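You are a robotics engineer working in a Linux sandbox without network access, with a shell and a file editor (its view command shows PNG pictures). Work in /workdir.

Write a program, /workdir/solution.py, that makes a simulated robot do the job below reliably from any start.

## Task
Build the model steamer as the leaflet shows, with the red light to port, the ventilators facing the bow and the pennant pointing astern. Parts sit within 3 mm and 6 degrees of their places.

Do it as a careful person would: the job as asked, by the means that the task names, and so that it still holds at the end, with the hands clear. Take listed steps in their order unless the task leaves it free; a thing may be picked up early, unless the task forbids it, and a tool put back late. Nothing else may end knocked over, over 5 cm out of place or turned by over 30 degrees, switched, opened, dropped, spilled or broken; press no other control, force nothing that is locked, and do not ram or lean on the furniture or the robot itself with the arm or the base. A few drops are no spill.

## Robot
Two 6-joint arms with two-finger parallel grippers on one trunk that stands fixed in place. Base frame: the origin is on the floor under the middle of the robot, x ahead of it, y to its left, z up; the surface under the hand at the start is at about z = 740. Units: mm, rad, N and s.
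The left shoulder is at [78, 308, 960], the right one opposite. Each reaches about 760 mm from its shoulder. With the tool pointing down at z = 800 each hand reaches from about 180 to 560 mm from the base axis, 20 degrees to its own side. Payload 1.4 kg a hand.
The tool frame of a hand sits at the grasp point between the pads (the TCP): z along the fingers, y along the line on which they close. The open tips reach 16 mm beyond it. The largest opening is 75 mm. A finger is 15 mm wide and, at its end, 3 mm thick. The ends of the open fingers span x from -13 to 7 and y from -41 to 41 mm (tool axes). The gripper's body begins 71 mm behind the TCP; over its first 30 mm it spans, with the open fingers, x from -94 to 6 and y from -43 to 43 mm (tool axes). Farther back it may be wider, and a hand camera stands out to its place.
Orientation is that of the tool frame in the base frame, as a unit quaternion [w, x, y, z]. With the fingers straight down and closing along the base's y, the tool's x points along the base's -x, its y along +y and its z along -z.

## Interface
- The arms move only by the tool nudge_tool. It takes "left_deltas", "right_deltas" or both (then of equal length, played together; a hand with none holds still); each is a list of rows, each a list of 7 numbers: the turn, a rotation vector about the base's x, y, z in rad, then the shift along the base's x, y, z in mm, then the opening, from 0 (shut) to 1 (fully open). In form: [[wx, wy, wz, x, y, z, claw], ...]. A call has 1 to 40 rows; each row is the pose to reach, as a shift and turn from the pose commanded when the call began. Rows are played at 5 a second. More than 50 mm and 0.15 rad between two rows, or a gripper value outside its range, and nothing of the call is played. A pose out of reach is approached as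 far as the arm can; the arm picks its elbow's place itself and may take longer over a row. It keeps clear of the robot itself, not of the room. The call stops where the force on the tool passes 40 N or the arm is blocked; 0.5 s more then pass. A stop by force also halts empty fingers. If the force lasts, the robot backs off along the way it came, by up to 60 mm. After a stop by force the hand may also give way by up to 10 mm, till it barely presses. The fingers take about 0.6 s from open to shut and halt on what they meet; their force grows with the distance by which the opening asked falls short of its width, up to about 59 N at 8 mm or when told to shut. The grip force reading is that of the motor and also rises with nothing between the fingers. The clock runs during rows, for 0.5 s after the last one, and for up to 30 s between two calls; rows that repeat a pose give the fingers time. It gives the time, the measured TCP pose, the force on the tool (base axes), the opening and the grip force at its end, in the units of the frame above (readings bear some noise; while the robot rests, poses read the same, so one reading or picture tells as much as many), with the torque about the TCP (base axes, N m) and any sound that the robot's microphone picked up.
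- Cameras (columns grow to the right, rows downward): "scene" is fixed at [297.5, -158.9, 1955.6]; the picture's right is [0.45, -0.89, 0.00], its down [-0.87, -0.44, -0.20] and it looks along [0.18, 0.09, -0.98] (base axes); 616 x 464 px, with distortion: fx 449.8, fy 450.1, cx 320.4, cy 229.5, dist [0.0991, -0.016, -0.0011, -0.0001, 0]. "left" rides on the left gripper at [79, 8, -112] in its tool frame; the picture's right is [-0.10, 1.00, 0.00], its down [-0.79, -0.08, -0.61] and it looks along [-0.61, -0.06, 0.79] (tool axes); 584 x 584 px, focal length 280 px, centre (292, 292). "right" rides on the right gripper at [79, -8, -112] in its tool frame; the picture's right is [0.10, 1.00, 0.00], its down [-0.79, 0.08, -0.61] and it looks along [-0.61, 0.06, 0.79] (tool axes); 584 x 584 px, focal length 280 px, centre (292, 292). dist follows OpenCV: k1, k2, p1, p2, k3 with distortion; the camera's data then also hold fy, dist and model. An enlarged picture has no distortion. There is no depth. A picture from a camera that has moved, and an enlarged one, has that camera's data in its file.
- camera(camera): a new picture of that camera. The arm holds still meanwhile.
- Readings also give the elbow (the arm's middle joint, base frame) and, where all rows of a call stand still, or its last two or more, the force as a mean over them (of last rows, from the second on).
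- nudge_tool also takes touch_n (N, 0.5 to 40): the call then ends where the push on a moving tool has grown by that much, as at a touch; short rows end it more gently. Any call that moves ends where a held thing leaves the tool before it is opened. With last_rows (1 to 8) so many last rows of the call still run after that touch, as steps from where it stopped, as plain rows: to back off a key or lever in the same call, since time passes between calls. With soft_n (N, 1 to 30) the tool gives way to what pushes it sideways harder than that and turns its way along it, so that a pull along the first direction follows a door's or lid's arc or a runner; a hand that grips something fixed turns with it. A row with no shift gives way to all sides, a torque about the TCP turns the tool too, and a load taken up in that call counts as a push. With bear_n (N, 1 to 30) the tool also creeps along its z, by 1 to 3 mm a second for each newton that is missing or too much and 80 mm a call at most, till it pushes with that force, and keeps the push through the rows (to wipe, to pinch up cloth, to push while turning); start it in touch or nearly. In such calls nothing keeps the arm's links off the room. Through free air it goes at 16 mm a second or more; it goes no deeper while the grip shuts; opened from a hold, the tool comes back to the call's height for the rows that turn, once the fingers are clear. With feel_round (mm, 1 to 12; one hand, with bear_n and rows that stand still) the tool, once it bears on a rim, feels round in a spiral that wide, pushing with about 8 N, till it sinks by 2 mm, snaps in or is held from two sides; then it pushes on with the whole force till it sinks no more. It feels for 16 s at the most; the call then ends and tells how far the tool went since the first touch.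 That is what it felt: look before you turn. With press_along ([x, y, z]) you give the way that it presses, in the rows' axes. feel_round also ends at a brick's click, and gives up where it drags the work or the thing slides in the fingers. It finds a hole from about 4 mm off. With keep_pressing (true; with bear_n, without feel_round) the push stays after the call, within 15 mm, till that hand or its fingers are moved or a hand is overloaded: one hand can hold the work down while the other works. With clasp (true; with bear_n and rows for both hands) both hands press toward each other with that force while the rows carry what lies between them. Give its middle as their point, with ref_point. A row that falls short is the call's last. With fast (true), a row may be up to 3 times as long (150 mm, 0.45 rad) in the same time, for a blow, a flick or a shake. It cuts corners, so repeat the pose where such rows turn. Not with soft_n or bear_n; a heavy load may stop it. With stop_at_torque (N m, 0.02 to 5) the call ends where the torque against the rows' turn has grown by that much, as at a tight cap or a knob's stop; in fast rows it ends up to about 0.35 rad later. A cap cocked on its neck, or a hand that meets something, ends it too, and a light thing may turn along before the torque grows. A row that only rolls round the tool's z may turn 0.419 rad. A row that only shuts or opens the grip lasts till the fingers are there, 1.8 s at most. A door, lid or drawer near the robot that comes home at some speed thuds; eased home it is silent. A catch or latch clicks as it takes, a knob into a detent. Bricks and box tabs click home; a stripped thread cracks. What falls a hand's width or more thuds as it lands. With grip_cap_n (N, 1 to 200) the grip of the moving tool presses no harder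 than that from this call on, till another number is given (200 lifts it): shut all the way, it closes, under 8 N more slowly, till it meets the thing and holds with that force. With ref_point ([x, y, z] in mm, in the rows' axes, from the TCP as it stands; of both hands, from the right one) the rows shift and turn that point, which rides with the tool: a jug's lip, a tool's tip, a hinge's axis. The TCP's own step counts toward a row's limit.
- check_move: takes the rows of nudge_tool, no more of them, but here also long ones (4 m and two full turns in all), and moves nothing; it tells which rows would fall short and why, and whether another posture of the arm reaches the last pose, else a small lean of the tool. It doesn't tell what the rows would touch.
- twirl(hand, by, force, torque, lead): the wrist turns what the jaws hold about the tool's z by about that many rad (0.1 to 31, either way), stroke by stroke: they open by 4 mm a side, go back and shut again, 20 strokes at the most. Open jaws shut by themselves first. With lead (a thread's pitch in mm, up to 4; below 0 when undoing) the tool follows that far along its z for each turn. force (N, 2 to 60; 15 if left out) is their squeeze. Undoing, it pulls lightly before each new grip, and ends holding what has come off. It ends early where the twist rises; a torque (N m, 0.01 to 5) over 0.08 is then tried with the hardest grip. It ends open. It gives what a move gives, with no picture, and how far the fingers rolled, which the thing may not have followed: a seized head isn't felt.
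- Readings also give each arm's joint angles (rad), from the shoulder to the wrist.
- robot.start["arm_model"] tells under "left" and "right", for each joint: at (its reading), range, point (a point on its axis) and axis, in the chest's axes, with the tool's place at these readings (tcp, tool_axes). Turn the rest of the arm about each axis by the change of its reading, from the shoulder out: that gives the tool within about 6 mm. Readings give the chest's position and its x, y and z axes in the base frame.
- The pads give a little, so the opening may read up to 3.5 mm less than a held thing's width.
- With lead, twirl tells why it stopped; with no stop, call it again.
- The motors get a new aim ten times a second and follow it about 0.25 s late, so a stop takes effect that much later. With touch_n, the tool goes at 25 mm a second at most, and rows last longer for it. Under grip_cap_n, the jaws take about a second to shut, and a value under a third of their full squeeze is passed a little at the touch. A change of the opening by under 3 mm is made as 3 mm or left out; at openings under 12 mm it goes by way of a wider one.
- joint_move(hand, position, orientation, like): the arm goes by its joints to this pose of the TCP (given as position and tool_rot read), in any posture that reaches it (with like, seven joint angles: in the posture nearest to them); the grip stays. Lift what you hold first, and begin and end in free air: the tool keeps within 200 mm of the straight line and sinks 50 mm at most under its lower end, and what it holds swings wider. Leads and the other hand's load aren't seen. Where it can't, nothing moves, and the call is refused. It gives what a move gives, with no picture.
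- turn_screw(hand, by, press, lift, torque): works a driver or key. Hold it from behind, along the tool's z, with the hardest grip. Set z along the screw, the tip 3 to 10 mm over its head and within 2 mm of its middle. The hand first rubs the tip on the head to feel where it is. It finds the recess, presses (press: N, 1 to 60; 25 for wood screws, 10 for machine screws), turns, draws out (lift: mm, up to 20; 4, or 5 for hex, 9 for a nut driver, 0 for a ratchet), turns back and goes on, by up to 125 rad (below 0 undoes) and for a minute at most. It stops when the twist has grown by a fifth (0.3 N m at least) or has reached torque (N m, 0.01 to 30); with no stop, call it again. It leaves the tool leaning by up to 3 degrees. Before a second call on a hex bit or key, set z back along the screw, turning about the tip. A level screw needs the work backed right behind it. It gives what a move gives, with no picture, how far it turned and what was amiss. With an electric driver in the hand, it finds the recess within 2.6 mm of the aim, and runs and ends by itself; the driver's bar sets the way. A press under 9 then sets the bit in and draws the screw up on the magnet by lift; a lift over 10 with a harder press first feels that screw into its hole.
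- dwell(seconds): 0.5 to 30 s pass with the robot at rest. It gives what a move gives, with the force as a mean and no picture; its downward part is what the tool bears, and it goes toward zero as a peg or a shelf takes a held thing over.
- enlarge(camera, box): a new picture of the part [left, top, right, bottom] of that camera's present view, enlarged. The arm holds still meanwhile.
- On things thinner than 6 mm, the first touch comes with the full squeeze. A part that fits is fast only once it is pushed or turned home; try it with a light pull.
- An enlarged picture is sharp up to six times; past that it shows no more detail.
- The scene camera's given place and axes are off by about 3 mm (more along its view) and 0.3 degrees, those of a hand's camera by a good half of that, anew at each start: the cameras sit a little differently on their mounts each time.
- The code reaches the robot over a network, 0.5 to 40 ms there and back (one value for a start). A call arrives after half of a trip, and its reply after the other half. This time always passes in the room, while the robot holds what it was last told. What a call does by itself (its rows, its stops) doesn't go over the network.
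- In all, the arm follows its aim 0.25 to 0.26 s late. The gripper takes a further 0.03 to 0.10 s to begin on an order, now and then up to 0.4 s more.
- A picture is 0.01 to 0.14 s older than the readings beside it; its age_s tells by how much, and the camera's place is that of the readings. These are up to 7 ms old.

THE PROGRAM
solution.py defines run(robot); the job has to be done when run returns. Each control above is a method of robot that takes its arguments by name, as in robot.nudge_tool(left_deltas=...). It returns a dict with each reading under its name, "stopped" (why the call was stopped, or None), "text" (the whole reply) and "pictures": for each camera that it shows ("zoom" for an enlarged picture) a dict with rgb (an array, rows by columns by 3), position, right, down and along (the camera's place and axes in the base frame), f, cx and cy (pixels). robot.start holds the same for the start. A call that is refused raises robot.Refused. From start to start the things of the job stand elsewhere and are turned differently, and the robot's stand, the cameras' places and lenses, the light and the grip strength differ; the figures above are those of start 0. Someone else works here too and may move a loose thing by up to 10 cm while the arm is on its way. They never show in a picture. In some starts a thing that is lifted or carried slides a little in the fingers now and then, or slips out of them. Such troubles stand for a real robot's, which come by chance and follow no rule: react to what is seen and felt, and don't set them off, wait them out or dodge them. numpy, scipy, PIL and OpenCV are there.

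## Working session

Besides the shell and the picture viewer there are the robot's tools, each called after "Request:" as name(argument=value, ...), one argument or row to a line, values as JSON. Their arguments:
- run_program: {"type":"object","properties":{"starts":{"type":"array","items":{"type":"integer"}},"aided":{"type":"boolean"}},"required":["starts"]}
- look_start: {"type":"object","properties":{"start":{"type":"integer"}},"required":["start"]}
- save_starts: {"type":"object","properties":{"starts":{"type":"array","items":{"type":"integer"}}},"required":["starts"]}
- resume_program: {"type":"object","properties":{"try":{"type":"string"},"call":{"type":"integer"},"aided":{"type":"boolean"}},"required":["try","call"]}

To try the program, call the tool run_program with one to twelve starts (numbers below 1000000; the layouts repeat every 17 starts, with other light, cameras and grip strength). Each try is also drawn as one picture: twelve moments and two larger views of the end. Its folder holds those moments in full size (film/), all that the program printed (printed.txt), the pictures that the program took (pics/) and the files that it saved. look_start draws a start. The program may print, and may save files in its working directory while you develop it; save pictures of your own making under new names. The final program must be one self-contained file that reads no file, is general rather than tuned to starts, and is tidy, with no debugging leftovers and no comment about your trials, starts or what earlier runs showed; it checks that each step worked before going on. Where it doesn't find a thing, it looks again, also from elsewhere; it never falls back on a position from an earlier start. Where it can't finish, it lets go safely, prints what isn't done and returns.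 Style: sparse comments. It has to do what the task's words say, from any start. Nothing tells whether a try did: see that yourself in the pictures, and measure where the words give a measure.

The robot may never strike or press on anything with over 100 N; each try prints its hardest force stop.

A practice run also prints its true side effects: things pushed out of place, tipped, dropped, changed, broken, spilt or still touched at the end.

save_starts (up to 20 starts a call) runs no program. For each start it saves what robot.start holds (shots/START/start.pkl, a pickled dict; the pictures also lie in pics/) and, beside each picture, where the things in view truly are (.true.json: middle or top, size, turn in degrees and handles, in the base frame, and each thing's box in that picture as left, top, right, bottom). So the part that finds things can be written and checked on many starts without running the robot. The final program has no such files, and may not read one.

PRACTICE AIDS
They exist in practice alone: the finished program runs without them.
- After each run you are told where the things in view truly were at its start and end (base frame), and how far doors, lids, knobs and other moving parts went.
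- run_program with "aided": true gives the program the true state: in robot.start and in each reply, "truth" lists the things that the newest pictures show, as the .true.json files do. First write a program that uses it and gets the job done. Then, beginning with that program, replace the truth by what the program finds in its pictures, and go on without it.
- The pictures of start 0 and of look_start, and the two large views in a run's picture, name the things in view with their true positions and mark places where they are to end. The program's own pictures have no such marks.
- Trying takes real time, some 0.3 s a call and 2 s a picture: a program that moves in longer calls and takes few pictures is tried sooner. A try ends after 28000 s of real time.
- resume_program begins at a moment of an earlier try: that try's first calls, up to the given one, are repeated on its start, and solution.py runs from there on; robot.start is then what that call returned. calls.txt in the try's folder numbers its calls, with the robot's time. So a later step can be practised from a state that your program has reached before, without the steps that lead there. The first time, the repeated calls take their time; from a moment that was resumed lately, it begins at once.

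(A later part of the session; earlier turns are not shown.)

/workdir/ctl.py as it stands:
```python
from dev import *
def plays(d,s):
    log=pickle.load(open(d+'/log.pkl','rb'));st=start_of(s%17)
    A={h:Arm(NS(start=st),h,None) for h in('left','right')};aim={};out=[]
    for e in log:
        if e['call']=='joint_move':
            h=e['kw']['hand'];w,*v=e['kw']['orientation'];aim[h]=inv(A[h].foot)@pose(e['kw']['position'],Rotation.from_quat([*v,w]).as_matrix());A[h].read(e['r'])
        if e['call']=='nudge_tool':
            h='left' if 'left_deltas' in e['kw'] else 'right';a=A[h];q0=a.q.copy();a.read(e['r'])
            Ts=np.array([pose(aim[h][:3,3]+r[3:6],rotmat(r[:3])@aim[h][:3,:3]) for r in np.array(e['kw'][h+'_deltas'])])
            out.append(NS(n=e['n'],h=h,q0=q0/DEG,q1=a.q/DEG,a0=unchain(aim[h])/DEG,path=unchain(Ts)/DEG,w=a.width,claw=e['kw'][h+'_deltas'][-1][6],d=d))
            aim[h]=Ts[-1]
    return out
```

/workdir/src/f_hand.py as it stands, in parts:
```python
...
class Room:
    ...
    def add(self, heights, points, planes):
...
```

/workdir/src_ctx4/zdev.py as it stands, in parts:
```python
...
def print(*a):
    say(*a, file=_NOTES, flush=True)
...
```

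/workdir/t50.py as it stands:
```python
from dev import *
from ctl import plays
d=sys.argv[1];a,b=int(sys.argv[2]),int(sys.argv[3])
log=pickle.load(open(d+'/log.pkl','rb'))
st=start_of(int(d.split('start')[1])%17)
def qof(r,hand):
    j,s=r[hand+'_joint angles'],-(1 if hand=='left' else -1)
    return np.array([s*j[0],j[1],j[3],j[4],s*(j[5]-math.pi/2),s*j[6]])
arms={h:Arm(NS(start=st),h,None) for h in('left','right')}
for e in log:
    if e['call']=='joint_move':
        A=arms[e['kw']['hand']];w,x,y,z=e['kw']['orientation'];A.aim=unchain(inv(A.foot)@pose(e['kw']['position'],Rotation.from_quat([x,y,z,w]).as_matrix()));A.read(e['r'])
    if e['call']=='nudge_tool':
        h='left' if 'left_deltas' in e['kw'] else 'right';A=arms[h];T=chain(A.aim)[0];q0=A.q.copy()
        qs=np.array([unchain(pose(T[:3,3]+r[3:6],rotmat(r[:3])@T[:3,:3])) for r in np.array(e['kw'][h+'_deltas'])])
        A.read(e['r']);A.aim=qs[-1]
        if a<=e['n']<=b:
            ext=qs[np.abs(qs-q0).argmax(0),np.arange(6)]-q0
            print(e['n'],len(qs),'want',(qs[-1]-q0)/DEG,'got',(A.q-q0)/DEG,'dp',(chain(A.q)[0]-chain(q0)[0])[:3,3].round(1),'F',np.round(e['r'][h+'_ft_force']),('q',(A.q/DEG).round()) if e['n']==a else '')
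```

```bash
cd /workdir; cat src/d_see.py src/h_find.py
```

```text
# ---------------------------------------------------------------- fitting shapes to pictures


def camera_pose(data):
    u, _, v = np.linalg.svd(np.array([data['right'], data['down'], data['along']], float).T)
    return pose(data['position'], u @ v)


class Picture:
    """One picture; T is where its camera is believed to be."""

    def __init__(self, data):
        self.T = camera_pose(data)
        self.f, self.c = float(data['f']), np.array([data['cx'], data['cy']], float) - 0.5
        rgb = np.ascontiguousarray(data['rgb'][..., :3])
        if np.any(data.get('dist', 0)):
            K = np.array([[self.f, 0, self.c[0]], [0, data.get('fy', self.f), self.c[1]], [0, 0, 1]])
            plain = K.copy()
            plain[1, 1] = self.f
            rgb = cv2.undistort(rgb, K, np.array(data['dist'], float), None, plain)
        self.rgb = cv2.GaussianBlur(rgb.astype(np.float32), (0, 0), 0.7)
        self.size = np.array(rgb.shape[1::-1])
        self.maps, self.blurs, self.hand = {}, {1: self.rgb}, []

    def blurred(self, stride):
        if stride not in self.blurs:
            self.blurs[stride] = cv2.GaussianBlur(self.rgb, (0, 0), 0.7 * stride)
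        return self.blurs[stride]

    def fingers(self):
        """The hand that rides with the camera, as bodies."""
        return [(shape, self.T @ T, margin) for shape, T, margin in self.hand]

    def project(self, P):
        Q = (np.asarray(P, float) - self.T[:3, 3]) @ self.T[:3, :3]
        depth = np.maximum(Q[..., 2:], 1e-3)
        return Q[..., :2] / depth * self.f + self.c, depth[..., 0]

    def inside(self, uv, border=3):
        return ((uv >= border) & (uv <= self.size - 1 - border)).all(-1)

    def rays(self, uv):
        uv = np.asarray(uv, float)
        return np.concatenate([(uv - self.c) / self.f, np.ones(uv.shape[:-1] + (1,))], -1) @ self.T[:3, :3].T

    def on_level(self, uv, z):
        d = self.rays(uv)
        return self.T[:3, 3] + d * (z - self.T[2, 3]) / np.minimum(d[..., 2:], -1e-6)

    def sample(self, uv, image=None):
        uv = np.asarray(uv, np.float32)
        flat = uv.reshape(len(uv), -1, 2)
        image = self.rgb if image is None else image
        out = cv2.remap(image, flat[..., 0], flat[..., 1], cv2.INTER_LINEAR, borderMode=cv2.BORDER_REPLICATE)
        return out.reshape(uv.shape[:-1] + image.shape[2:])


def unhidden(eye, P, bodies):
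    """Bodies are (shape, pose, margin)."""
    seen = np.ones(len(P), bool)
    for shape, T, margin in bodies:
        i = np.flatnonzero(seen)
        if len(i):
            back = inv(T)
            seen[i] = ~shape.hides(apply(back, eye), apply(back, P[i]), margin)
    return seen


def outline(pic, shape, T, blockers=(), spacing=3.0, most=500):
    """The shape's edge samples that show in a picture: index, point, pixel, normal in the picture, depth."""
    eye = pic.T[:3, 3]
    sight = apply(inv(T), eye) - shape.edge
    reach = norm(sight, axis=1)
    a, b = (sight * shape.n1).sum(1) / reach, (sight * shape.n2).sum(1) / reach
    i = np.flatnonzero(((a > 0) != (b > 0)) | (shape.crease & (np.minimum(a, b) > 0.1)))
    P = apply(T, shape.edge[i])
    uv, depth = pic.project(P)
    run = pic.project(P + 0.1 * shape.along[i] @ T[:3, :3].T)[0] - uv
    scale = norm(run, axis=1) + 1e-9
    keep = pic.inside(uv) & (depth > 30)
    wanted = scale * 10 * shape.length[i] / spacing
    wanted *= min(1.0, most / max(np.minimum(wanted, 1)[keep].sum(), 1))
    keep = np.flatnonzero(keep & (i / len(shape.edge) < wanted))
    keep = keep[unhidden(eye, P[keep], [(shape, T, 0.0), *pic.fingers(), *blockers])]
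    normal = run[keep][:, ::-1] * (1, -1) / scale[keep, None]
    return i[keep], P[keep], uv[keep], normal, depth[keep]


def find_edges(pic, uv, normal, reach, stride):
    """How far along each normal the likeliest edge lies, and how clear it is (0 to 1)."""
    r = int(math.ceil(reach)) + 2
    steps = np.arange(-r, r + 1.0)
    normal, side = normal * stride, normal[:, ::-1] * (stride, -stride)
    grid = (uv[:, None, None] + steps[:, None, None] * normal[:, None, None]
            + np.array([-1.5, 0, 1.5])[:, None] * side[:, None, None])
    line = pic.sample(grid, pic.blurred(stride)).mean(2)
    level = (line[:, 2:] + line[:, :-2]).mean(2) / 2
    slope = norm(line[:, 2:] - line[:, :-2], axis=2) / np.sqrt(level + 30)
    left, mid, right = slope[:, :-2], slope[:, 1:-1], slope[:, 2:]
    clear = np.clip((mid - 0.35) / 1.3, 0, 1) * ((mid >= left) & (mid > right))
    k = (clear * mid ** 0.3 * np.exp(-0.5 * (steps[2:-2] / (0.6 * reach)) ** 2)).argmax(1)
    n = np.arange(len(uv))
    left, mid, right = left[n, k], mid[n, k], right[n, k]
    between = np.clip(0.5 * (left - right) / np.minimum(left - 2 * mid + right, -1e-6), -1, 1)
    return (steps[2:-2][k] + between) * stride, clear[n, k]


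def edge_gradient(pic, uv, normal, depth):
    """Pixels along the normal for each mm that a point moves."""
    g = np.c_[normal * pic.f, -(normal * (uv - pic.c)).sum(1)] / depth[:, None]
    return g @ pic.T[:3, :3].T


class Fit:
    def __init__(self, move, info, support, count):
        self.move, self.info, self.support, self.count = move, info, support, count


def align(pics, bodies, pivot, prior, blockers=(), reach=3.0, start=None, most=400, finest=0.0):
    """The common motion about a pivot that lays the bodies' (shape, pose) edges on those of the pictures.

    Edges are sought within reach (mm) at first, then ever closer.
    """
    x = np.zeros(6) if start is None else np.array(start, float)
    info, support, count = np.zeros((6, 6)), 0.0, 0
    scales = [pic.f / norm(pivot - pic.T[:3, 3]) for pic in pics]
    finest = max(finest, 2 / max(scales), 0.3)
    reach = max(reach, finest)
    for reach in [*np.geomspace(reach, finest, 1 + math.ceil(math.log(reach / finest, 1.6))), finest]:
        move = twist(x, pivot)
        moved = [(shape, move @ T, 0.0) for shape, T in bodies]
        rows = []
        for pic, scale in zip(pics, scales):
            stride = 2 ** max(0, math.ceil(math.log2(reach * scale / 9)))
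            pixels = max(2.0, reach * scale / stride)
            for k, (shape, T, _) in enumerate(moved):
                _, P, uv, normal, depth = outline(pic, shape, T, [*moved[:k], *moved[k + 1:], *blockers], most=most)
                if len(P):
                    off, clear = find_edges(pic, uv, normal, pixels, stride)
                    g = edge_gradient(pic, uv, normal, depth)
                    noise = np.hypot((0.15 + 0.12 * pixels) * stride, 0.06 * pic.f / depth)
                    rows.append(np.c_[np.cross(P - pivot - x[3:], g), g, off, clear, noise])
        if not rows:
            return Fit(move, info, 0.0, 0)
        rows = np.vstack(rows)
        J, off, clear, noise = rows[:, :6], rows[:, 6], rows[:, 7], rows[:, 8]
        step = np.zeros(6)
        for width in (4.0, 3.0, 2.0, 1.5, 1.5):
            w = 0.25 * clear / noise ** 2 / (1 + ((off - J @ step) / (width * noise)) ** 2) ** 2
            info = J.T @ (J * w[:, None])
            step = np.linalg.solve(info + prior, J.T @ (w * off) - prior @ x)
        x = np.r_[rotvec(rotmat(step[:3]) @ rotmat(x[:3])), x[3:] + step[3:]]
        support = float((clear * np.exp(-0.5 * ((off - J @ step) / (1.5 * noise)) ** 2)).mean())
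        count = len(off)
    return Fit(twist(x, pivot), info, support, count)


def spread(turn, shift, R=np.eye(3)):
    """The weight of a belief with these deviations (degrees, mm) along the axes R."""
    W = np.zeros((6, 6))
    W[:3, :3] = R @ np.diag(1 / (np.broadcast_to(turn, 3) * DEG) ** 2) @ R.T
    W[3:, 3:] = R @ np.diag(1 / np.broadcast_to(shift, 3).astype(float) ** 2) @ R.T
    return W


def edge_maps(pic, slack):
    """For eight directions of the normal: how much of such an edge lies within slack pixels."""
    if slack not in pic.maps:
        gx, gy = (cv2.Sobel(pic.rgb, cv2.CV_32F, *d, scale=0.25) for d in ((1, 0), (0, 1)))
        xx, yy, xy = (gx * gx).sum(2), (gy * gy).sum(2), (gx * gy).sum(2)
        clear = np.clip((np.sqrt((xx + yy) / (pic.rgb.mean(2) + 30)) - 0.5) / 1.8, 0, 1)
        angle = np.arctan2(2 * xy, xx - yy)
        disc = cv2.getStructuringElement(cv2.MORPH_ELLIPSE, (slack | 1, slack | 1))
        maps = []
        for k in range(8):
            m = clear * np.clip((np.cos(angle - k * math.pi / 4) - 0.55) / 0.35, 0, 1)
            m = cv2.GaussianBlur(cv2.dilate(m, disc), (0, 0), 0.4 * slack)
            maps.append(m - 0.6 * cv2.blur(m, (10 * slack + 1,) * 2))
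        pic.maps[slack] = np.array(maps)
    return pic.maps[slack]


def direction_bins(normal):
    return np.round(np.arctan2(normal[:, 1], normal[:, 0]) / (math.pi / 8)).astype(int) % 8


def best_turns(pic, bodies, pivot, blockers, span, keep=4):
    """Turns of the bodies about a pivot, within span degrees, that match the picture best."""
    found = [outline(pic, s, T, [*[(*b, 0.0) for b in bodies if b[1] is not T], *blockers], 6.0, 200) for s, T in bodies]
    P, bins = np.vstack([f[1] for f in found]), direction_bins(np.vstack([f[3] for f in found]))
    if len(P) < 20:
        return [np.zeros(3)]
    steps = np.linspace(-span, span, 15) * DEG
    turns = np.array(list(itertools.product(steps, repeat=3)))
    maps = edge_maps(pic, 5)
    scores = []
    for some in np.array_split(turns, 15):
        uv = pic.project((P - pivot) @ Rotation.from_rotvec(some).as_matrix().transpose(0, 2, 1) + pivot)[0]
        u, v = np.clip(uv + 0.5, 0, pic.size - 1).astype(int).transpose(2, 0, 1)
        scores.append((maps[bins, v, u] * pic.inside(uv)).sum(1))
    best = []
    for i in np.argsort(-np.concatenate(scores))[:300]:
        if len(best) < keep and all(norm(turns[i] - t) > 2.5 * DEG for t in best):
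            best.append(turns[i])
    return best



# ---------------------------------------------------------------- finding the ship and the parts


def level(T, z):
    return pose((*T[:2, 3], z), rz(yaw_of(T)))


def find_ship(site, pics):
    """The ship's pose from the green board in pictures of the scene camera, and that camera's true pose."""
    x, y = np.mgrid[100:1100:3.0, -800:800:3.0]
    green = np.zeros(x.shape, np.uint8)
    for pic in pics:
        uv = pic.project(np.dstack([x, y, np.full_like(x, MAT_TOP)]))[0]
        r, g, b = (pic.sample(uv) * pic.inside(uv)[..., None]).transpose(2, 0, 1)
        green |= cv2.morphologyEx(((g > 1.17 * r + 2) & (g > 1.03 * b)).astype(np.uint8), cv2.MORPH_OPEN, np.ones((4, 4)))
    size = (round((MAT[1] - MAT[0]) / 3), round((MAT[3] - MAT[2]) / 3))
    guesses = []
    for angle in range(0, 180, 2):
        turn = cv2.getRotationMatrix2D((x.shape[1] / 2, x.shape[0] / 2), angle, 1) + [[0, 0, 50], [0, 0, 150]]
        turned = cv2.warpAffine(green.astype(np.float32), turn, (x.shape[1] + 100, x.shape[0] + 300))
        score = sum(cv2.boxFilter(turned, -1, (size[0] + k, size[1] + k), normalize=False) for k in (-6, -3, 0))
        _, most, _, at = cv2.minMaxLoc(score)
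        column, row = cv2.invertAffineTransform(turn) @ (*at, 1)
        guesses.append((most, pose((100 + 3 * row, -800 + 3 * column, MAT_TOP), rz((90 - angle) * DEG))))
    middle = max(guesses, key=lambda guess: guess[0])[1]
    fits = []
    for turn, shift in itertools.product((0, math.pi), (0, -15, 15)):
        T = middle @ pose(R=rz(turn)) @ pose((shift, -(MAT[2] + MAT[3]) / 2, 0))
        fit = align(pics, [(site.slipway, T)], T[:3, 3], spread((0.3, 0.3, 3), (15, 15, 5)), [(site.belly, T, 0.0)], 20)
        fits.append((fit.support, fit.move @ T))
    support, seen = max(fits, key=lambda fit: fit[0])
    ship = level(seen, MAT_TOP)
    return ship, ship @ inv(seen) @ pics[0].T, support


def view_centre(site, pic):
    """The point of the ship or the table that the middle of a picture shows."""
    ray, eye = unit(pic.rays(pic.size * (0.5, 0.35))), pic.T[:3, 3]
    return eye + ray * np.clip((eye[2] - MAT_TOP - 40) / max(-ray[2], 0.1), 100, 500)


def sight(site, arm, pics, bodies, pivot, own, blockers, reach=3.0, start=None):
    """Fits bodies, themselves doubtful by own, to an arm's pictures."""
    return align(pics, bodies, pivot, np.linalg.inv(arm.doubt(pivot) + own), blockers, reach, start)


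def accept(arm, pics, fit, pivot, own):
    """Shares out a fitted motion between the arm's belief and the bodies; gives the bodies' share."""
    doubt, before = arm.doubt(pivot), arm.camera()
    share = doubt @ np.linalg.solve(doubt + own, motion(fit.move, pivot))
    arm.learn(inv(twist(share, pivot)) @ before, pivot, np.linalg.solve(np.eye(6) + fit.info @ own, fit.info))
    for pic in pics:
        arm.mount_picture(pic)
    return arm.camera() @ inv(before) @ fit.move


def vague(turn, shift, R=np.eye(3)):
    return np.linalg.inv(spread(turn, shift, R))


def orient(site, arm, pics):
    """Tells the arm where it is from the ship in its pictures, the widest first."""
    pivot, own = view_centre(site, pics[0]), vague(0.05, 0.15)
    bodies, blockers = site.fixtures(), site.blockers(arm, fixtures=False)
    unsure = math.sqrt(np.trace(arm.doubt(pivot)[:3, :3])) / DEG
    starts, pixel = [None], norm(pivot - pics[0].T[:3, 3]) / pics[0].f
    if unsure > 1.2:
        wrist = apply(arm.pose(), -WRIST_TO_TCP)
        starts += [motion(twist(np.r_[w, 0, 0, 0], wrist), pivot) for w in best_turns(pics[0], bodies, wrist, blockers, min(12, 2.5 * unsure))]
    fits = [sight(site, arm, pics[:1], bodies, pivot, own, blockers, 12 * pixel, start) for start in starts]
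    fit = max(fits, key=lambda fit: fit.support * fit.count ** 0.25)
    if len(pics) > 1:
        fit = sight(site, arm, pics, bodies, pivot, own, blockers, 3 * pixel, motion(fit.move, pivot))
    x = motion(fit.move, pivot)
    surprise = x @ np.linalg.solve(arm.doubt(pivot) + own, x)
    good = fit.count > 40 and fit.support > (0.35 if surprise < 25 else 0.55)
    mark('orient', support=fit.support, count=fit.count, surprise=surprise, x=x, good=good)  #D
    note('  orient', round(fit.support, 2), fit.count, round(surprise), good) if surprise > 25 or not good and fit.count > 40 else 0  #D
    if good:
        accept(arm, pics, fit, pivot, own)
    return good


def find_fingers(site, arm, pics):
    """Tells the arm how its camera sits, from the open fingers in its pictures."""
    T = arm.pose()
    bodies = [(blade, T @ pose((-0.9, side * (arm.width / 2 + 0.2), -0.6))) for blade, side in zip(site.hand.blades, (1, -1))]
    prior = np.linalg.inv(arm.doubt(T[:3, 3], False))
    for pic in pics:
        pic.hand = []
    fit = align(pics[:1], bodies, T[:3, 3], prior, reach=4.5)
    fit = align(pics, bodies, T[:3, 3], prior, reach=1.2, start=motion(fit.move, T[:3, 3]))
    if fit.support > 0.3:
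        info = np.linalg.solve(np.eye(6) + fit.info @ vague(0.4, 0.3), fit.info)
        arm.learn(inv(fit.move) @ pics[0].T, T[:3, 3], info, False)
    for pic in pics:
        arm.mount_picture(pic)
    note('fingers', arm.hand, round(fit.support, 2), arm.error[arm.MOUNT][3:])  #D
    return fit.support > 0.3
```

```bash
cd /workdir; export OMP_NUM_THREADS=1 OPENBLAS_NUM_THREADS=1; grep -n "STEP\|  in n" runs/014_start0/notes.txt | head -40 | cut -c1-170; cat x3.py | head -60
```

```text
5:STEP 0 n 44 pick saloon r w59 t38>38 ln-12 lee27 fr20/20 c2
8:STEP 0 n 47 pick saloon r w59 t38>38 ln-12 lee28 fr15/20 c2
10:STEP 0 n 60 hold saloon r w57 t36>37 ln-4 lee32 fr0/20 c6 ->[ 465. -240.  -10.]t0
11:STEP 0 n 72 pick saloon r w59 t32>32 ln12 lee15 fr14/20 c2
12:STEP 0 n 82 hold saloon r w58 t32>32 ln8 lee16 fr20/20 c0
18:  in n20 lead 39.5 drop 0.0 hover [ 0.7 -0.4 41. ] h 37.6 37.2 22.4 seen [ 1.7 -0.5  0.2 -0.1  0.6 23. ]
20:STEP 1 n 150 pick boat deck r w10 t30>30 ln0 lee16 fr20/20 c2
21:STEP 1 n 160 hold boat deck r w10 t30>30 ln-0 lee17 fr20/20 c0
29:  in n15 lead 11.5 drop 0.0 hover [ 0.1 -0.1 15.1] h -0.1 -0.1 -0.1 seen [-0.2 -0.1 -0.2 -0.3  0.   2.2]
31:STEP 2 n 214 pick funnel l w26 t48>48 ln0 lee24 fr15/20 c3
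32:STEP 2 n 228 hold funnel l w26 t50>50 ln-0 lee22 fr18/18 c2
33:  in n18 lead 16 drop 0.0 hover [ 0.   0.8 18.6] h 15.3 6.4 2.7 seen [ 0.4  0.2 -0.3  0.3  0.4  2.6]
35:STEP 3 n 256 pick wheelhouse l w30 t5>6 ln0 lee22 fr20/20 c6 ->[ -75. -120.    0.]t0
36:STEP 3 n 266 hold wheelhouse l w30 t6>6 ln-1 lee20 fr20/20 c0 ->[ -75. -120.    0.]t0
37:STEP 3 n 278 pick wheelhouse r w46 t32>32 ln12 lee22 fr12/20 c3
38:STEP 3 n 291 hold wheelhouse r w45 t31>31 ln9 lee16 fr20/20 c0
41:STEP 3 n 295 hold wheelhouse r w44 t31>30 ln2 lee18 fr0/20 c9 ->[ 480. -180.  -10.]t0
42:STEP 3 n 303 pick wheelhouse r w47 t22>22 ln12 lee19 fr20/20 c2
43:STEP 3 n 316 hold wheelhouse r w45 t22>20 ln6 lee23 fr0/20 c12 ->[ 120. -240.    0.]t0
44:STEP 3 n 323 pick wheelhouse r w47 t22>22 ln12 lee19 fr20/20 c2
45:STEP 3 n 336 hold wheelhouse r w45 t21>19 ln6 lee15 fr0/20 c15 ->[ 480. -180.  -10.]t0
47:STEP 3 n 339 hold wheelhouse r w44 t19>19 ln3 lee15 fr20/20 c0 ->[ 480. -180.  -10.]t0
48:STEP 3 n 347 pick wheelhouse r w47 t22>22 ln12 lee19 fr20/20 c2
49:STEP 3 n 357 hold wheelhouse r w45 t22>20 ln6 lee23 fr0/20 c18 ->[ 120. -240.    0.]t0
50:STEP 3 n 364 pick wheelhouse r w47 t22>22 ln12 lee19 fr20/20 c2
51:STEP 3 n 375 hold wheelhouse r w45 t21>21 ln10 lee13 fr18/18 c3
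61:STEP 3 n 430 hold wheelhouse r w44 t20>22 ln3 lee18 fr0/20 c21 ->[ 480. -180.  -10.]t0
63:STEP 3 n 437 pick wheelhouse r w47 t22>22 ln12 lee19 fr20/20 c2
64:STEP 3 n 450 hold wheelhouse r w45 t22>19 ln5 lee23 fr0/20 c24 ->[ 120. -240.    0.]t0
65:STEP 3 n 457 pick wheelhouse r w47 t22>22 ln12 lee19 fr20/20 c2
66:STEP 3 n 470 hold wheelhouse r w45 t22>22 ln10 lee14 fr12/12 c2
78:STEP 3 n 521 hold wheelhouse r w44 t21>20 ln3 lee21 fr0/20 c27 ->[ 120. -240.    0.]t0
79:STEP 3 n 528 pick wheelhouse r w47 t22>22 ln12 lee19 fr20/20 c2
80:STEP 3 n 540 hold wheelhouse r w45 t22>19 ln6 lee15 fr0/20 c30 ->[ 480. -180.  -10.]t0
82:STEP 3 n 543 hold wheelhouse r w44 t19>19 ln2 lee16 fr20/20 c0 ->[ 480. -180.  -10.]t0
83:STEP 3 n 551 pick wheelhouse r w47 t22>22 ln12 lee19 fr20/20 c2
84:STEP 4 n 561 hold wheelhouse r w45 t20>18 ln5 lee24 fr0/20 c0 ->[ 120. -240.    0.]t0
85:STEP 4 n 568 pick lifeboat l w20 t44>42 ln24 lee17 fr9/4 c10
86:STEP 4 n 578 hold lifeboat l w19 t42>42 ln24 lee17 fr7/7 c3
111:  in n17 lead 7 drop 2 hover [-0.5  3.6 11.5] h 8.0 4.0 4.0 seen [-0.6 -1.1  0.  -1.   3.2  4.2]
def main(robot):
    hand=Hand();arms=[Arm(robot,h,hand) for h in('left','right')];out=dict(taps=[],checks=[])
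    for arm in arms:
        arm.jump(arm.q)
        arm.follow([unchain(inv(arm.foot)@tool((180,560*arm.side,1040),62*DEG*arm.side,15*DEG))])
    arm=arms[0];rng=np.random.default_rng(1)
    for q3 in (35,50,70,100):
        q0=np.array([-10,70-q3*.62,q3,80-q3*.25,15,20])*DEG
        arm.follow([q0])
        for j,amp in ((0,0),(5,1.5),(4,1.2),(3,1.2),(1,1.7),(0,1.0),(2,1.6)):
            for k in range(8):
                b=arm.q.copy();p=np.zeros(6);p[j]=amp*DEG*(-1)**k
                a0=arm.aim-b
                arm.play([b,b+p,b,b]);out['taps'].append((q3,j,p[j],a0,arm.q-b))
    q0=np.array([-25,10,100,60,0,0])*DEG;arm.follow([q0]);arm.jump(q0)
    n=0
    while n<260:
        T=tool((rng.uniform(270,420),rng.uniform(-300,480),rng.uniform(790,850)),rng.uniform(-130,80)*DEG,rng.uniform(-30,70)*DEG)
        q=unchain(inv(arm.foot)@T)
        if leeway(q)<0 or T[2,3]+T[2,:3]@(-94,0,-57)<765: continue
        n+=1;o=chain(q0)[0]
        r=robot.check_move(left_deltas=[[*gap(o,chain(q0+(q-q0)*k/4)[0]).tolist(),1] for k in (1,2,3,4)])
        out['checks'].append((q,{k:v for k,v in r.items() if k!='pictures'}))
    pickle.dump(out,open('out.pkl','wb'))
def run(robot): dev_run(robot,main)
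```

```bash
cd /workdir; export OMP_NUM_THREADS=1 OPENBLAS_NUM_THREADS=1; python3 t50.py runs/014_start0 378 412 | cut -c1-170; python3 - <<'E'
import pickle,numpy as np
np.set_printoptions(suppress=True,precision=2,linewidth=200)
o=pickle.load(open('runs/013_start0/out.pkl','rb'))
D=np.pi/180
for q3 in (35,50,100):
  for j in (0,5):
    print(q3,j)
    for t in o['taps']:
        if t[0]==q3 and t[1]==j and (j==5 or t[2]==0): print('  ',round(t[2]/D,1),t[3]/D,t[4]/D)
E
```

```text
379 10 want [-0.03 -1.12  7.02 -5.38 -0.05  0.37] got [ 0.02 -1.31  5.94 -4.47  0.01  0.36] dp [  1.5   0.3 -14.6] F [-5.  0. -1.] 
382 5 want [ 0.    0.78 -0.    0.    0.    0.96] got [ 0.03  1.42 -2.03  1.21  0.01  0.81] dp [ 0.8  0.3 -3.5] F [4. 0. 2.] 
383 4 want [ 0.    0.35 -0.    0.    0.   -0.52] got [-0.06  2.95 -3.92  2.53 -0.08 -0.58] dp [-1.1 -0.5 -8.9] F [-1.  0.  0.] 
384 4 want [ 0.   -0.64 -0.    0.    0.   -0.15] got [ 0.03 -0.2  -0.56  0.49 -0.01 -0.19] dp [-0.4  0.3  4.2] F [-0. -0. -0.] 
385 4 want [ 0.   -0.16 -0.   -0.2   0.    0.  ] got [ 0.06 -0.64  1.58 -0.94 -0.06 -0.  ] dp [-0.5  0.6 -1.2] F [-1. -1. -0.] 
386 4 want [ 0.   -0.33 -0.   -0.19  0.25  0.  ] got [-0.08 -0.84  1.69 -1.04  0.35 -0.03] dp [ 0.2 -1.6 -0.7] F [-3.  0. -1.] 
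387 4 want [ 0.    0.   -0.45  0.   -0.33 -0.54] got [ 0.08 -1.    1.03 -1.08 -0.34 -0.65] dp [1.  1.8 5.1] F [-8. -1. -1.] 
388 4 want [0.   0.   0.3  0.   0.25 0.36] got [ 0.07 -0.39  0.99 -0.66  0.37  0.41] dp [ 0.3 -0.3 -1.5] F [7. 1. 2.] 
389 4 want [ 0.    0.   -0.    0.23  0.    0.  ] got [-0.03  0.96 -2.05  1.54 -0.01  0.03] dp [-0.5 -0.4  0.5] F [3. 1. 2.] 
390 13 want [ 0.   1.6 -0.   0.   0.   0. ] got [-0.03  0.21  0.84 -1.02 -0.48  0.02] dp [ 1.1  1.1 -4.6] F [ 2. -1.  2.] 
391 13 want [-0.1  -1.43  7.   -3.3   1.35 -0.3 ] got [-0.18 -2.83  5.91 -3.32 -0.11 -0.06] dp [-2.5 -1.8 -1.5] F [ 4. -0.  5.] 
392 3 want [ 0.  0. -0.  0.  0.  0.] got [-0.09  1.21 -2.82  1.76 -0.18  0.03] dp [ 1.2 -0.2  2.3] F [-1. -0. -0.] 
394 5 want [ 0.13  0.64 -2.07  1.62  0.37 -0.2 ] got [ 0.09  2.12 -5.56  3.33  0.27 -0.26] dp [1.6 0.4 5.8] F [4. 0. 1.] 
397 4 want [ 0.    0.33 -0.    0.   -0.74  0.89] got [-0.16  2.08 -2.81  1.35 -0.58  0.71] dp [ 1.6  0.1 -5. ] F [10.  2.  1.] 
398 4 want [ 0.   -0.21 -0.    0.5  -0.52 -0.51] got [ 0.11  3.34 -5.63  4.2  -0.4  -0.52] dp [-4.8  1.5 -4.9] F [ 5. -0. -1.] 
399 5 want [ 0.   -0.87 -0.    0.    0.33  1.56] got [ 0.01 -0.99 -1.69 -0.39  0.18  1.62] dp [ 7.6  0.4 17.1] F [-3. -1.  0.] 
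400 8 want [ 0.    0.99 -0.    0.    0.16 -6.48] got [-0.12 -0.93 -2.2  -1.3  -0.92 -4.42] dp [ 6.3  2.3 21.5] F [-2. -0.  5.] 
401 14 want [ -0.17   2.91  -0.     0.     0.   -15.11] got [-0.58  5.14  2.14  2.46 -1.65 -6.7 ] dp [-22.2  -4.  -56.1] F [ 6.  3. -6.] 
402 11 want [ 0.   -2.87 -0.    0.    0.9   8.42] got [-0.13 -4.08 -1.03 -1.19  0.6   8.13] dp [17.2 -0.9 41.8] F [-2. -1.  2.] 
403 9 want [ 0.    1.81 -0.    0.   -0.3  -7.35] got [-0.2   4.34 -1.51  2.09 -1.03 -7.28] dp [-13.1  -0.7 -32.1] F [ 1.  0. -2.] 
404 8 want [ 0.   -1.62 -0.    0.    0.27  5.86] got [-0.01 -0.42  1.04  0.14  0.29  5.68] dp [ 1.8 -0.6 -1.2] F [ 3.  0. -2.] 
405 6 want [ 0.   -1.81 -0.    0.    0.    3.45] got [-0.14 -1.09  1.67  0.01 -0.23  3.35] dp [-0.2 -0.9  2.6] F [ 3.  0. -1.] 
406 7 want [ 0.   -1.6  -0.    0.   -0.18  4.46] got [-0.11 -1.02  0.81  0.12 -0.38  4.33] dp [ 2.  -0.4  6. ] F [ 5.  1. -2.] 
407 6 want [ 0.   -0.97 -0.    0.   -0.19  3.01] got [-0.05 -0.11  0.7   0.02 -0.09  2.74] dp [ 0.5 -0.6 -2.1] F [ 6.  1. -3.] 
408 5 want [ 0.13 -1.29 -0.    0.    0.    2.33] got [ 0.2  -3.12  4.11 -2.23 -0.06  2.39] dp [1.7 1.7 9.8] F [-2.  0. -1.] 
409 13 want [ 0.    1.57 -0.    0.    0.   -0.  ] got [-0.15  2.07 -3.1   1.08 -0.7   0.01] dp [ 2.4  0.5 -3.2] F [ 2. -1.  4.] 
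410 21 want [  1.47  -6.93  16.6  -10.93   6.36  -9.33] got [ 1.07 -7.58 14.39 -9.07  3.89 -9.15] dp [-8.2  0.8 -3.2] F [ 4. -1.  5.] 
411 2 want [ 0.  0. -0.  0.  0. -0.] got [-0.06 -0.05  0.1  -0.   -0.35  0.03] dp [-0.2  0.3  0.5] F [-7. -1. -0.] 
35 0
   0.0 [ 0.03 -0.47  1.2  -0.4   0.18  0.08] [-0.03 -0.09  0.61 -0.37  0.06 -0.02]
   -0.0 [ 0.03  0.09 -0.61  0.37 -0.06  0.02] [-0.05  0.16  0.31 -0.17 -0.   -0.  ]
   0.0 [ 0.05 -0.16 -0.31  0.17  0.    0.  ] [-0.01 -0.03  0.57 -0.24  0.03 -0.01]
   -0.0 [ 0.01  0.03 -0.57  0.24 -0.03  0.01] [-0.    0.11  0.01 -0.09 -0.    0.  ]
   0.0 [ 0.   -0.11 -0.01  0.09  0.   -0.  ] [-0.06  0.04 -0.08  0.03 -0.01  0.04]
   -0.0 [ 0.06 -0.04  0.08 -0.03  0.01 -0.04] [0. 0. 0. 0. 0. 0.]
   0.0 [0. 0. 0. 0. 0. 0.] [-0.    0.01  0.   -0.   -0.    0.  ]
   -0.0 [ 0.   -0.01 -0.    0.    0.   -0.  ] [-0.   -0.01  0.01  0.01  0.   -0.  ]
35 5
   1.5 [ 0.    0.01 -0.01 -0.01 -0.    0.  ] [ 0.02  0.22 -1.43  0.72 -0.03  0.45]
   -1.5 [-0.02 -0.22  1.43 -0.72  0.03 -0.45] [ 0.04 -0.07 -0.29  0.36  0.04 -0.3 ]
   1.5 [-0.04  0.07  0.29 -0.36 -0.04  0.3 ] [ 0.06 -0.09 -0.39  0.11 -0.01  0.21]
   -1.5 [-0.06  0.09  0.39 -0.11  0.01 -0.21] [-0.02  0.11 -0.09  0.08 -0.   -0.39]
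   1.5 [ 0.02 -0.11  0.09 -0.08  0.    0.39] [-0.1  -0.14  0.74 -0.54 -0.07  0.21]
   -1.5 [ 0.1   0.14 -0.74  0.54  0.07 -0.21] [-0.    0.25  0.56 -0.17  0.02 -0.38]
   1.5 [ 0.   -0.25 -0.56  0.17 -0.02  0.38] [ 0.02 -0.01 -0.74  0.43 -0.    0.38]
   -1.5 [-0.02  0.01  0.74 -0.43  0.   -0.38] [-0.02 -0.    0.42 -0.14  0.   -0.38]
50 0
   0.0 [-0.03 -0.46  0.3  -0.33  0.13 -0.1 ] [ 0.05 -0.   -0.08  0.34  0.05  0.03]
   -0.0 [-0.05  0.    0.08 -0.34 -0.05 -0.03] [ 0.02  0.01 -0.01  0.02 -0.    0.01]
   0.0 [-0.02 -0.01  0.01 -0.02  0.   -0.01] [ 0.   -0.01 -0.    0.    0.   -0.  ]
   -0.0 [-0.    0.01  0.   -0.   -0.    0.  ] [0. 0. 0. 0. 0. 0.]
   0.0 [0. 0. 0. 0. 0. 0.] [0. 0. 0. 0. 0. 0.]
   -0.0 [0. 0. 0. 0. 0. 0.] [0. 0. 0. 0. 0. 0.]
   0.0 [0. 0. 0. 0. 0. 0.] [0. 0. 0. 0. 0. 0.]
   -0.0 [0. 0. 0. 0. 0. 0.] [ 0.    0.01 -0.01 -0.01 -0.    0.  ]
50 5
   1.5 [-0.   -0.01  0.01  0.01  0.   -0.  ] [-0.1   0.02 -0.07  0.05 -0.04  0.16]
   -1.5 [ 0.1  -0.02  0.07 -0.05  0.04 -0.16] [ 0.05 -0.03  0.08 -0.04  0.03 -0.5 ]
   1.5 [-0.05  0.03 -0.08  0.04 -0.03  0.5 ] [-0.06  0.    0.04 -0.07 -0.03  0.26]
   -1.5 [ 0.06 -0.   -0.04  0.07  0.03 -0.26] [ 0.02 -0.02 -0.04  0.08  0.05 -0.35]
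   1.5 [-0.02  0.02  0.04 -0.08 -0.05  0.35] [ 0.06 -0.03  0.04  0.06 -0.05  0.3 ]
   -1.5 [-0.06  0.03 -0.04 -0.06  0.05 -0.3 ] [-0.01  0.07  0.12 -0.15  0.03 -0.31]
   1.5 [ 0.01 -0.07 -0.12  0.15 -0.03  0.31] [-0.08 -0.01  0.    0.09  0.    0.28]
   -1.5 [ 0.08  0.01 -0.   -0.09 -0.   -0.28] [-0.02 -0.02 -0.29  0.01 -0.02 -0.55]
100 0
   0.0 [-0.24 -0.07 -0.17  0.03  0.11 -0.11] [ 0.1  -0.02  0.04 -0.05  0.01 -0.01]
   -0.0 [-0.1   0.02 -0.04  0.05 -0.01  0.01] [ 0.    0.01 -0.01 -0.01 -0.    0.  ]
   0.0 [-0.   -0.01  0.01  0.01  0.   -0.  ] [0. 0. 0. 0. 0. 0.]
   -0.0 [0. 0. 0. 0. 0. 0.] [0. 0. 0. 0. 0. 0.]
   0.0 [0. 0. 0. 0. 0. 0.] [ 0.    0.01 -0.01 -0.01 -0.    0.  ]
   -0.0 [-0.   -0.01  0.01  0.01  0.   -0.  ] [0. 0. 0. 0. 0. 0.]
   0.0 [0. 0. 0. 0. 0. 0.] [-0.03  0.   -0.03  0.06  0.01 -0.01]
   -0.0 [ 0.03 -0.    0.03 -0.06 -0.01  0.01] [0. 0. 0. 0. 0. 0.]
100 5
   1.5 [0. 0. 0. 0. 0. 0.] [-0.02 -0.01  0.   -0.01 -0.    0.5 ]
   -1.5 [ 0.02  0.01 -0.    0.01  0.   -0.5 ] [-0.04  0.03 -0.02  0.    0.02 -0.33]
   1.5 [ 0.04 -0.03  0.02 -0.   -0.02  0.33] [ 0.   -0.   -0.02  0.04 -0.02  0.36]
   -1.5 [-0.    0.    0.02 -0.04  0.02 -0.36] [ 0.02  0.01 -0.02  0.01  0.02 -0.43]
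   1.5 [-0.02 -0.01  0.02 -0.01 -0.02  0.43] [-0.03 -0.01  0.02 -0.01 -0.01  0.51]
   -1.5 [ 0.03  0.01 -0.02  0.01  0.01 -0.51] [ 0.04  0.02 -0.02  0.01  0.09 -0.31]
   1.5 [-0.04 -0.02  0.02 -0.01 -0.09  0.31] [-0.03 -0.03  0.03 -0.07 -0.09  0.42]
   -1.5 [ 0.03  0.03 -0.03  0.07  0.09 -0.42] [ 0.03 -0.04 -0.01 -0.01 -0.    0.01]
```

```bash
cd /workdir; cat t34.py; cat build.py; cat x2.py | head -80; grep -v "STEP\|BLOCKED\|truth-b\|slid" runs/014_start0/notes.txt | cut -c1-130 | head -30
```

```text
from dev import *
site=Site(NS(start=start_of(0)))
TR=pickle.load(open('truth.pkl','rb'))
def setup(s):
    V=pickle.load(open(f'views/{s}.pkl','rb'));site.ship=V['true'];site.surveyed=True
    site.parts=[p for p in (true_part(site,t) for t in TR[s]) if p]
    for p in site.parts:
        if p.tilt>60:
            R=rz(yaw_of(p.T))@[r for r in p.kind.rests if abs(r[2,2])<.5][0][:3,:3]
            p.T=laid(p.kind,R[None],p.centre[:2],site.room(but=p) if 0 else Room([(site.slipway,site.ship)]))[0]
    have=[p.name for p in site.parts]
    for n,h in RACK_HOLES.items():
        if n not in have: site.parts.append(Part(n,site.kinds[n],site.ship@pose(h)))
        for p in site.parts:
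            if p.name==n: p.T=site.ship@pose(h)
    if 'lamp' not in have: site.parts.append(Part('lamp',site.kinds['lamp'],site.ship@pose((-390,80,-10))))
def describe(m):
    G=m.grasp;a=m.arm
    T0=m.start.T@G;T1=m.goal.T@G
    return f"{a.hand[0]} w{m.width:.0f} t{180-tilt_of(T0)/DEG:.0f}>{180-tilt_of(T1)/DEG:.0f} ln{math.asin(T1[2,1])/DEG:.0f} lee{leeway(a.solve(T0)):.0f}/{leeway(a.solve(T1)):.0f} fr{m.start.free:.0f}/{m.goal.free:.0f} c{m.cost:.0f}"+('' if m.goal.station.step is not None else f' ->{apply(inv(site.ship),m.goal.T[:3,3]).round()}t{tilt_of(m.goal.T)/DEG:.0f}')
def route(name,step):
    out=[];worst=0
    for n in range(5):
        ms=[m for m in (plan(site,p,step) for p in site.parts if p.name==name and p.step is None) if m]
        if not ms: out.append('NO PLAN');worst=99;break
        m=min(ms,key=lambda m:m.cost);out.append(describe(m));m.part.T=m.goal.station.after.T;worst=max(worst,m.cost);m.part.stopovers+=1
        if m.goal.station.step is not None: m.part.step=step;break
    if not ms:
        p=[p for p in site.parts if p.name==name and p.step is None]
        if p: p[0].T=site.seat(step);p[0].step=step
    return worst,out
if __name__=='__main__':
  for s in map(int,sys.argv[2:]):
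    setup(s);print('START',s);t0=time.time();n=0
    for step,row in enumerate(LEAFLET):
        t=time.time();worst,out=route(row[0],step);n+=len(out)
        if worst>float(sys.argv[1]): print(f' {row[0]:12s} {time.time()-t:3.0f}s',' | '.join(out),flush=True)
    print('  moves',n,'%.0fs'%(time.time()-t0))
import sys,glob
tail=sys.argv[1] if len(sys.argv)>1 else None
s=''.join(open(f).read() for f in sorted(glob.glob('src/[a-y]_*.py')))
if tail=='final': s=''.join(l for l in s.splitlines(True) if not l.rstrip().endswith('#D'))
else: s+='\n'+open('src/zdev.py').read()+'\n'+(open(tail).read() if tail else '')
compile(s,'solution.py','exec')
open('solution.py','w').write(s)
print(len(s.splitlines()),'lines')
def main(robot):
    site=quick_start(robot)
    for step,row in enumerate(LEAFLET):
        for n in range(5):
            ms=[m for m in (plan(site,p,step) for p in list(site.parts) if p.name==row[0] and p.step is None) if m]
            if not ms:
                print('NO PLAN',row[0])
                if step<2: return
                break
            m=min(ms,key=lambda m:m.cost);print('STEP',step,'call',robot.n,describe(site,m));mark('move',step=step)
            for arm in site.arms:
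                if arm is not m.arm: site.park(arm)
            try:
                if not pick(site,m): continue
                sup,e=place(site,m)
            except Trouble as t:
                print('TROUBLE',t)
                if m.arm.held or step<2: return
                break
            if m.goal.step is not None:
                if step<2 and (sup<.4 or abs(e[5])>2): return
                break
def run(robot): dev_run(robot,main)
ship [579.47 -81.57 750.  ] -90.0 0.71
fingers left 0.83 [-1.19 -1.74  1.37]
fingers right 0.83 [ 1.16  0.38 -1.72]
survey: missing []
  changed [-0.22  0.01 -0.09] [ 6.84 -0.22 -3.07]
  orient 0.59 156 29 True
  in n20 lead 39.5 drop 0.0 hover [ 0.7 -0.4 41. ] h 37.6 37.2 22.4 seen [ 1.7 -0.5  0.2 -0.1  0.6 23. ]
  seated saloon True sup 0.81 n 347 [ 0.   0.6  0.2  0.  -0.2  0.1]
  orient 0.68 851 26 True
  orient 0.28 462 5 False
  orient 0.65 435 26 True
  in n15 lead 11.5 drop 0.0 hover [ 0.1 -0.1 15.1] h -0.1 -0.1 -0.1 seen [-0.2 -0.1 -0.2 -0.3  0.   2.2]
  seated boat deck True sup 0.77 n 400 [-0.1  0.2 -0.1  0.1 -0.1  0.2]
  in n18 lead 16 drop 0.0 hover [ 0.   0.8 18.6] h 15.3 6.4 2.7 seen [ 0.4  0.2 -0.3  0.3  0.4  2.6]
  seated funnel True sup 0.73 n 406 [ -0.6  -0.4 -10.1   0.4  -0.2   0.4]
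  orient 0.25 1079 9 False
  orient 0.66 783 35 True
  orient 0.22 776 8 False
TROUBLE 429 out of reach
  orient 0.03 343 0 False
  orient 0.21 1035 20 False
  orient 0.27 846 23 False
  orient 0.2 803 9 False
  orient 0.21 774 8 False
TROUBLE 520 out of reach
  orient 0.22 978 6 False
  orient 0.27 911 5 False
  orient 0.25 938 4 False
  orient 0.24 929 8 False
  orient 0.23 947 5 False
```

```bash
cd /workdir; export OMP_NUM_THREADS=1; python3 - <<'E'
import pickle,numpy as np
log=pickle.load(open('runs/014_start0/log.pkl','rb'))
last={};names=set()
for e in log:
    if e['call']=='mark': continue
    for t in e['r'].get('truth',[]):
        names.add(t['name'])
        if t['name'] in('long saloon','boat deck') or 'hull' in t['name']:
            v=np.r_[t['centre'],t['yaw'],t['tilt']]
            if e['n']>215 and (t['name'] not in last or np.abs(v-last[t['name']]).max()>1.5):
                print(e['n'],t['name'],v);last[t['name']]=v
print(names)
for e in log:
    if e['call']!='mark' and e['r'].get('stopped'): print(e['n'],e['r']['stopped'][:100],len(e['kw'].get('left_deltas',[])))
E
```

```text
216 long saloon [580. -75. 849.  90.   0.]
216 boat deck [580. -75. 881. -90.   0.]
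401 long saloon [586. -75. 849.  94.   0.]
401 boat deck [585. -75. 884. -86.   5.]
402 boat deck [586. -75. 881. -86.   0.]
595 boat deck [587. -75. 883. -86.   4.]
596 boat deck [587. -75. 882. -86.   2.]
598 boat deck [586. -75. 881. -86.   0.]
640 boat deck [587. -75. 882. -86.   2.]
643 boat deck [586. -75. 881. -86.   0.]
650 boat deck [587. -75. 882. -86.   2.]
651 boat deck [586. -75. 881. -86.   0.]
679 boat deck [587. -75. 882. -86.   2.]
681 boat deck [587. -75. 881. -86.   0.]
956 boat deck [587. -75. 882. -86.   2.]
957 boat deck [586. -75. 881. -86.   0.]
1034 boat deck [587. -75. 882. -86.   2.]
1035 boat deck [586. -75. 881. -86.   0.]
1213 boat deck [587. -75. 882. -86.   2.]
1215 boat deck [587. -75. 881. -86.   0.]
1271 boat deck [588. -75. 883. -86.   5.]
1272 boat deck [587. -75. 882. -86.   3.]
1274 boat deck [586. -75. 881. -86.   0.]
1290 boat deck [588. -75. 883. -86.   4.]
1291 boat deck [586. -75. 881. -86.   0.]
1319 boat deck [587. -75. 883. -86.   3.]
1320 boat deck [586. -75. 881. -86.   0.]
1340 boat deck [587. -75. 882. -86.   3.]
1342 boat deck [586. -75. 881. -86.   0.]
1347 boat deck [587. -75. 882. -86.   2.]
1348 boat deck [586. -75. 881. -86.   0.]
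1350 boat deck [587. -75. 882. -87.   2.]
1351 boat deck [587. -75. 881. -87.   0.]
1428 boat deck [586. -75. 883. -86.   4.]
1429 boat deck [587. -75. 881. -86.   0.]
1437 boat deck [586. -75. 883. -86.   4.]
1438 boat deck [587. -75. 881. -86.   0.]
1449 boat deck [586. -76. 882. -86.   2.]
1452 boat deck [587. -76. 881. -86.   0.]
1467 boat deck [586. -76. 883. -86.   4.]
1468 boat deck [587. -76. 881. -86.   0.]
3026 long saloon [588. -76. 849.  93.   0.]
{'foremast', 'funnel', 'red side light', 'capstan', 'cowl ventilator', 'wheelhouse', 'hatch cover', 'boat deck', 'long saloon', 'green side light', 'brass binnacle', 'stern cabin', 'lifeboat'}
2402 stopped in row 3 (left hand): the force on the tool passed its limit at 40 N (the readings are from  4
2671 stopped in row 4 (left hand): the force on the tool passed its limit at 40 N (the readings are from  4
2936 stopped in row 6 (left hand): the force on the tool passed its limit at 40 N (the readings are from  7
3234 stopped in row 4 (left hand): the force on the tool passed its limit at 40 N (the readings are from  4
```

View /workdir/runs/014_start0/film.png

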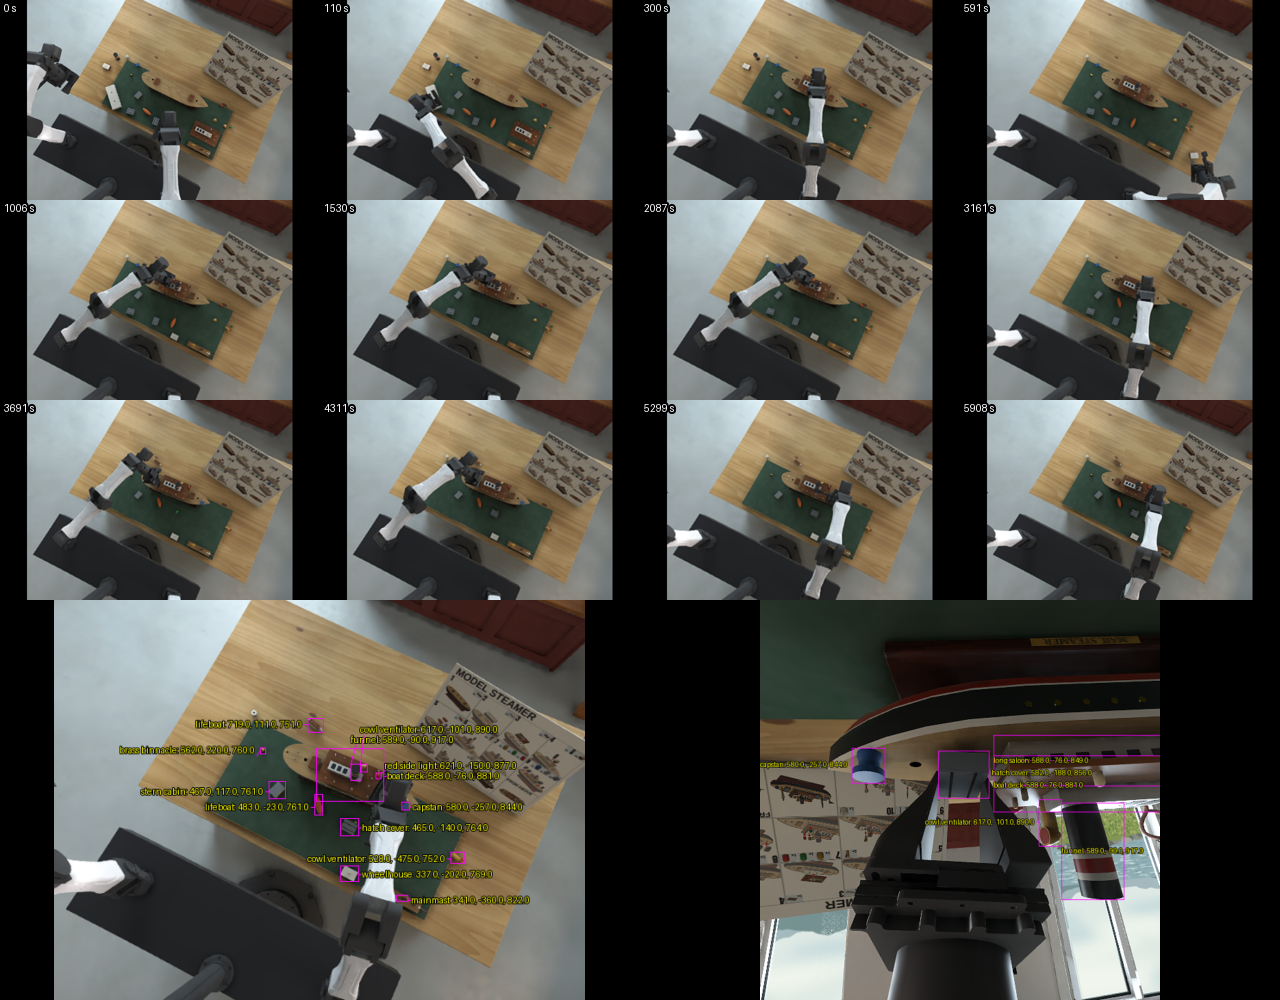

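```bash
cd /workdir; ls runs/014_start0/film; python3 - <<'E'
import cv2,glob,numpy as np
fs=sorted(glob.glob('runs/014_start0/film/*.png'))
print(fs)
a=cv2.imread(fs[0]);b=cv2.imread(fs[3]);print(a.shape)
h,w=a.shape[:2];k=w/616
c=lambda im:cv2.resize(im[int(150*k):int(290*k),int(250*k):int(450*k)],(700,490),interpolation=cv2.INTER_CUBIC)
cv2.imwrite('v/m.png',np.hstack([c(a),c(b)]))
E
```

```text
00_0s.png
01_110s.png
02_300s.png
03_591s.png
04_1006s.png
05_1530s.png
06_2087s.png
07_3161s.png
08_3691s.png
09_4311s.png
10_5299s.png
11_5908s.png
['runs/014_start0/film/00_0s.png', 'runs/014_start0/film/01_110s.png', 'runs/014_start0/film/02_300s.png', 'runs/014_start0/film/03_591s.png', 'runs/014_start0/film/04_1006s.png', 'runs/014_start0/film/05_1530s.png', 'runs/014_start0/film/06_2087s.png', 'runs/014_start0/film/07_3161s.png', 'runs/014_start0/film/08_3691s.png', 'runs/014_start0/film/09_4311s.png', 'runs/014_start0/film/10_5299s.png', 'runs/014_start0/film/11_5908s.png']
(400, 640, 3)
```

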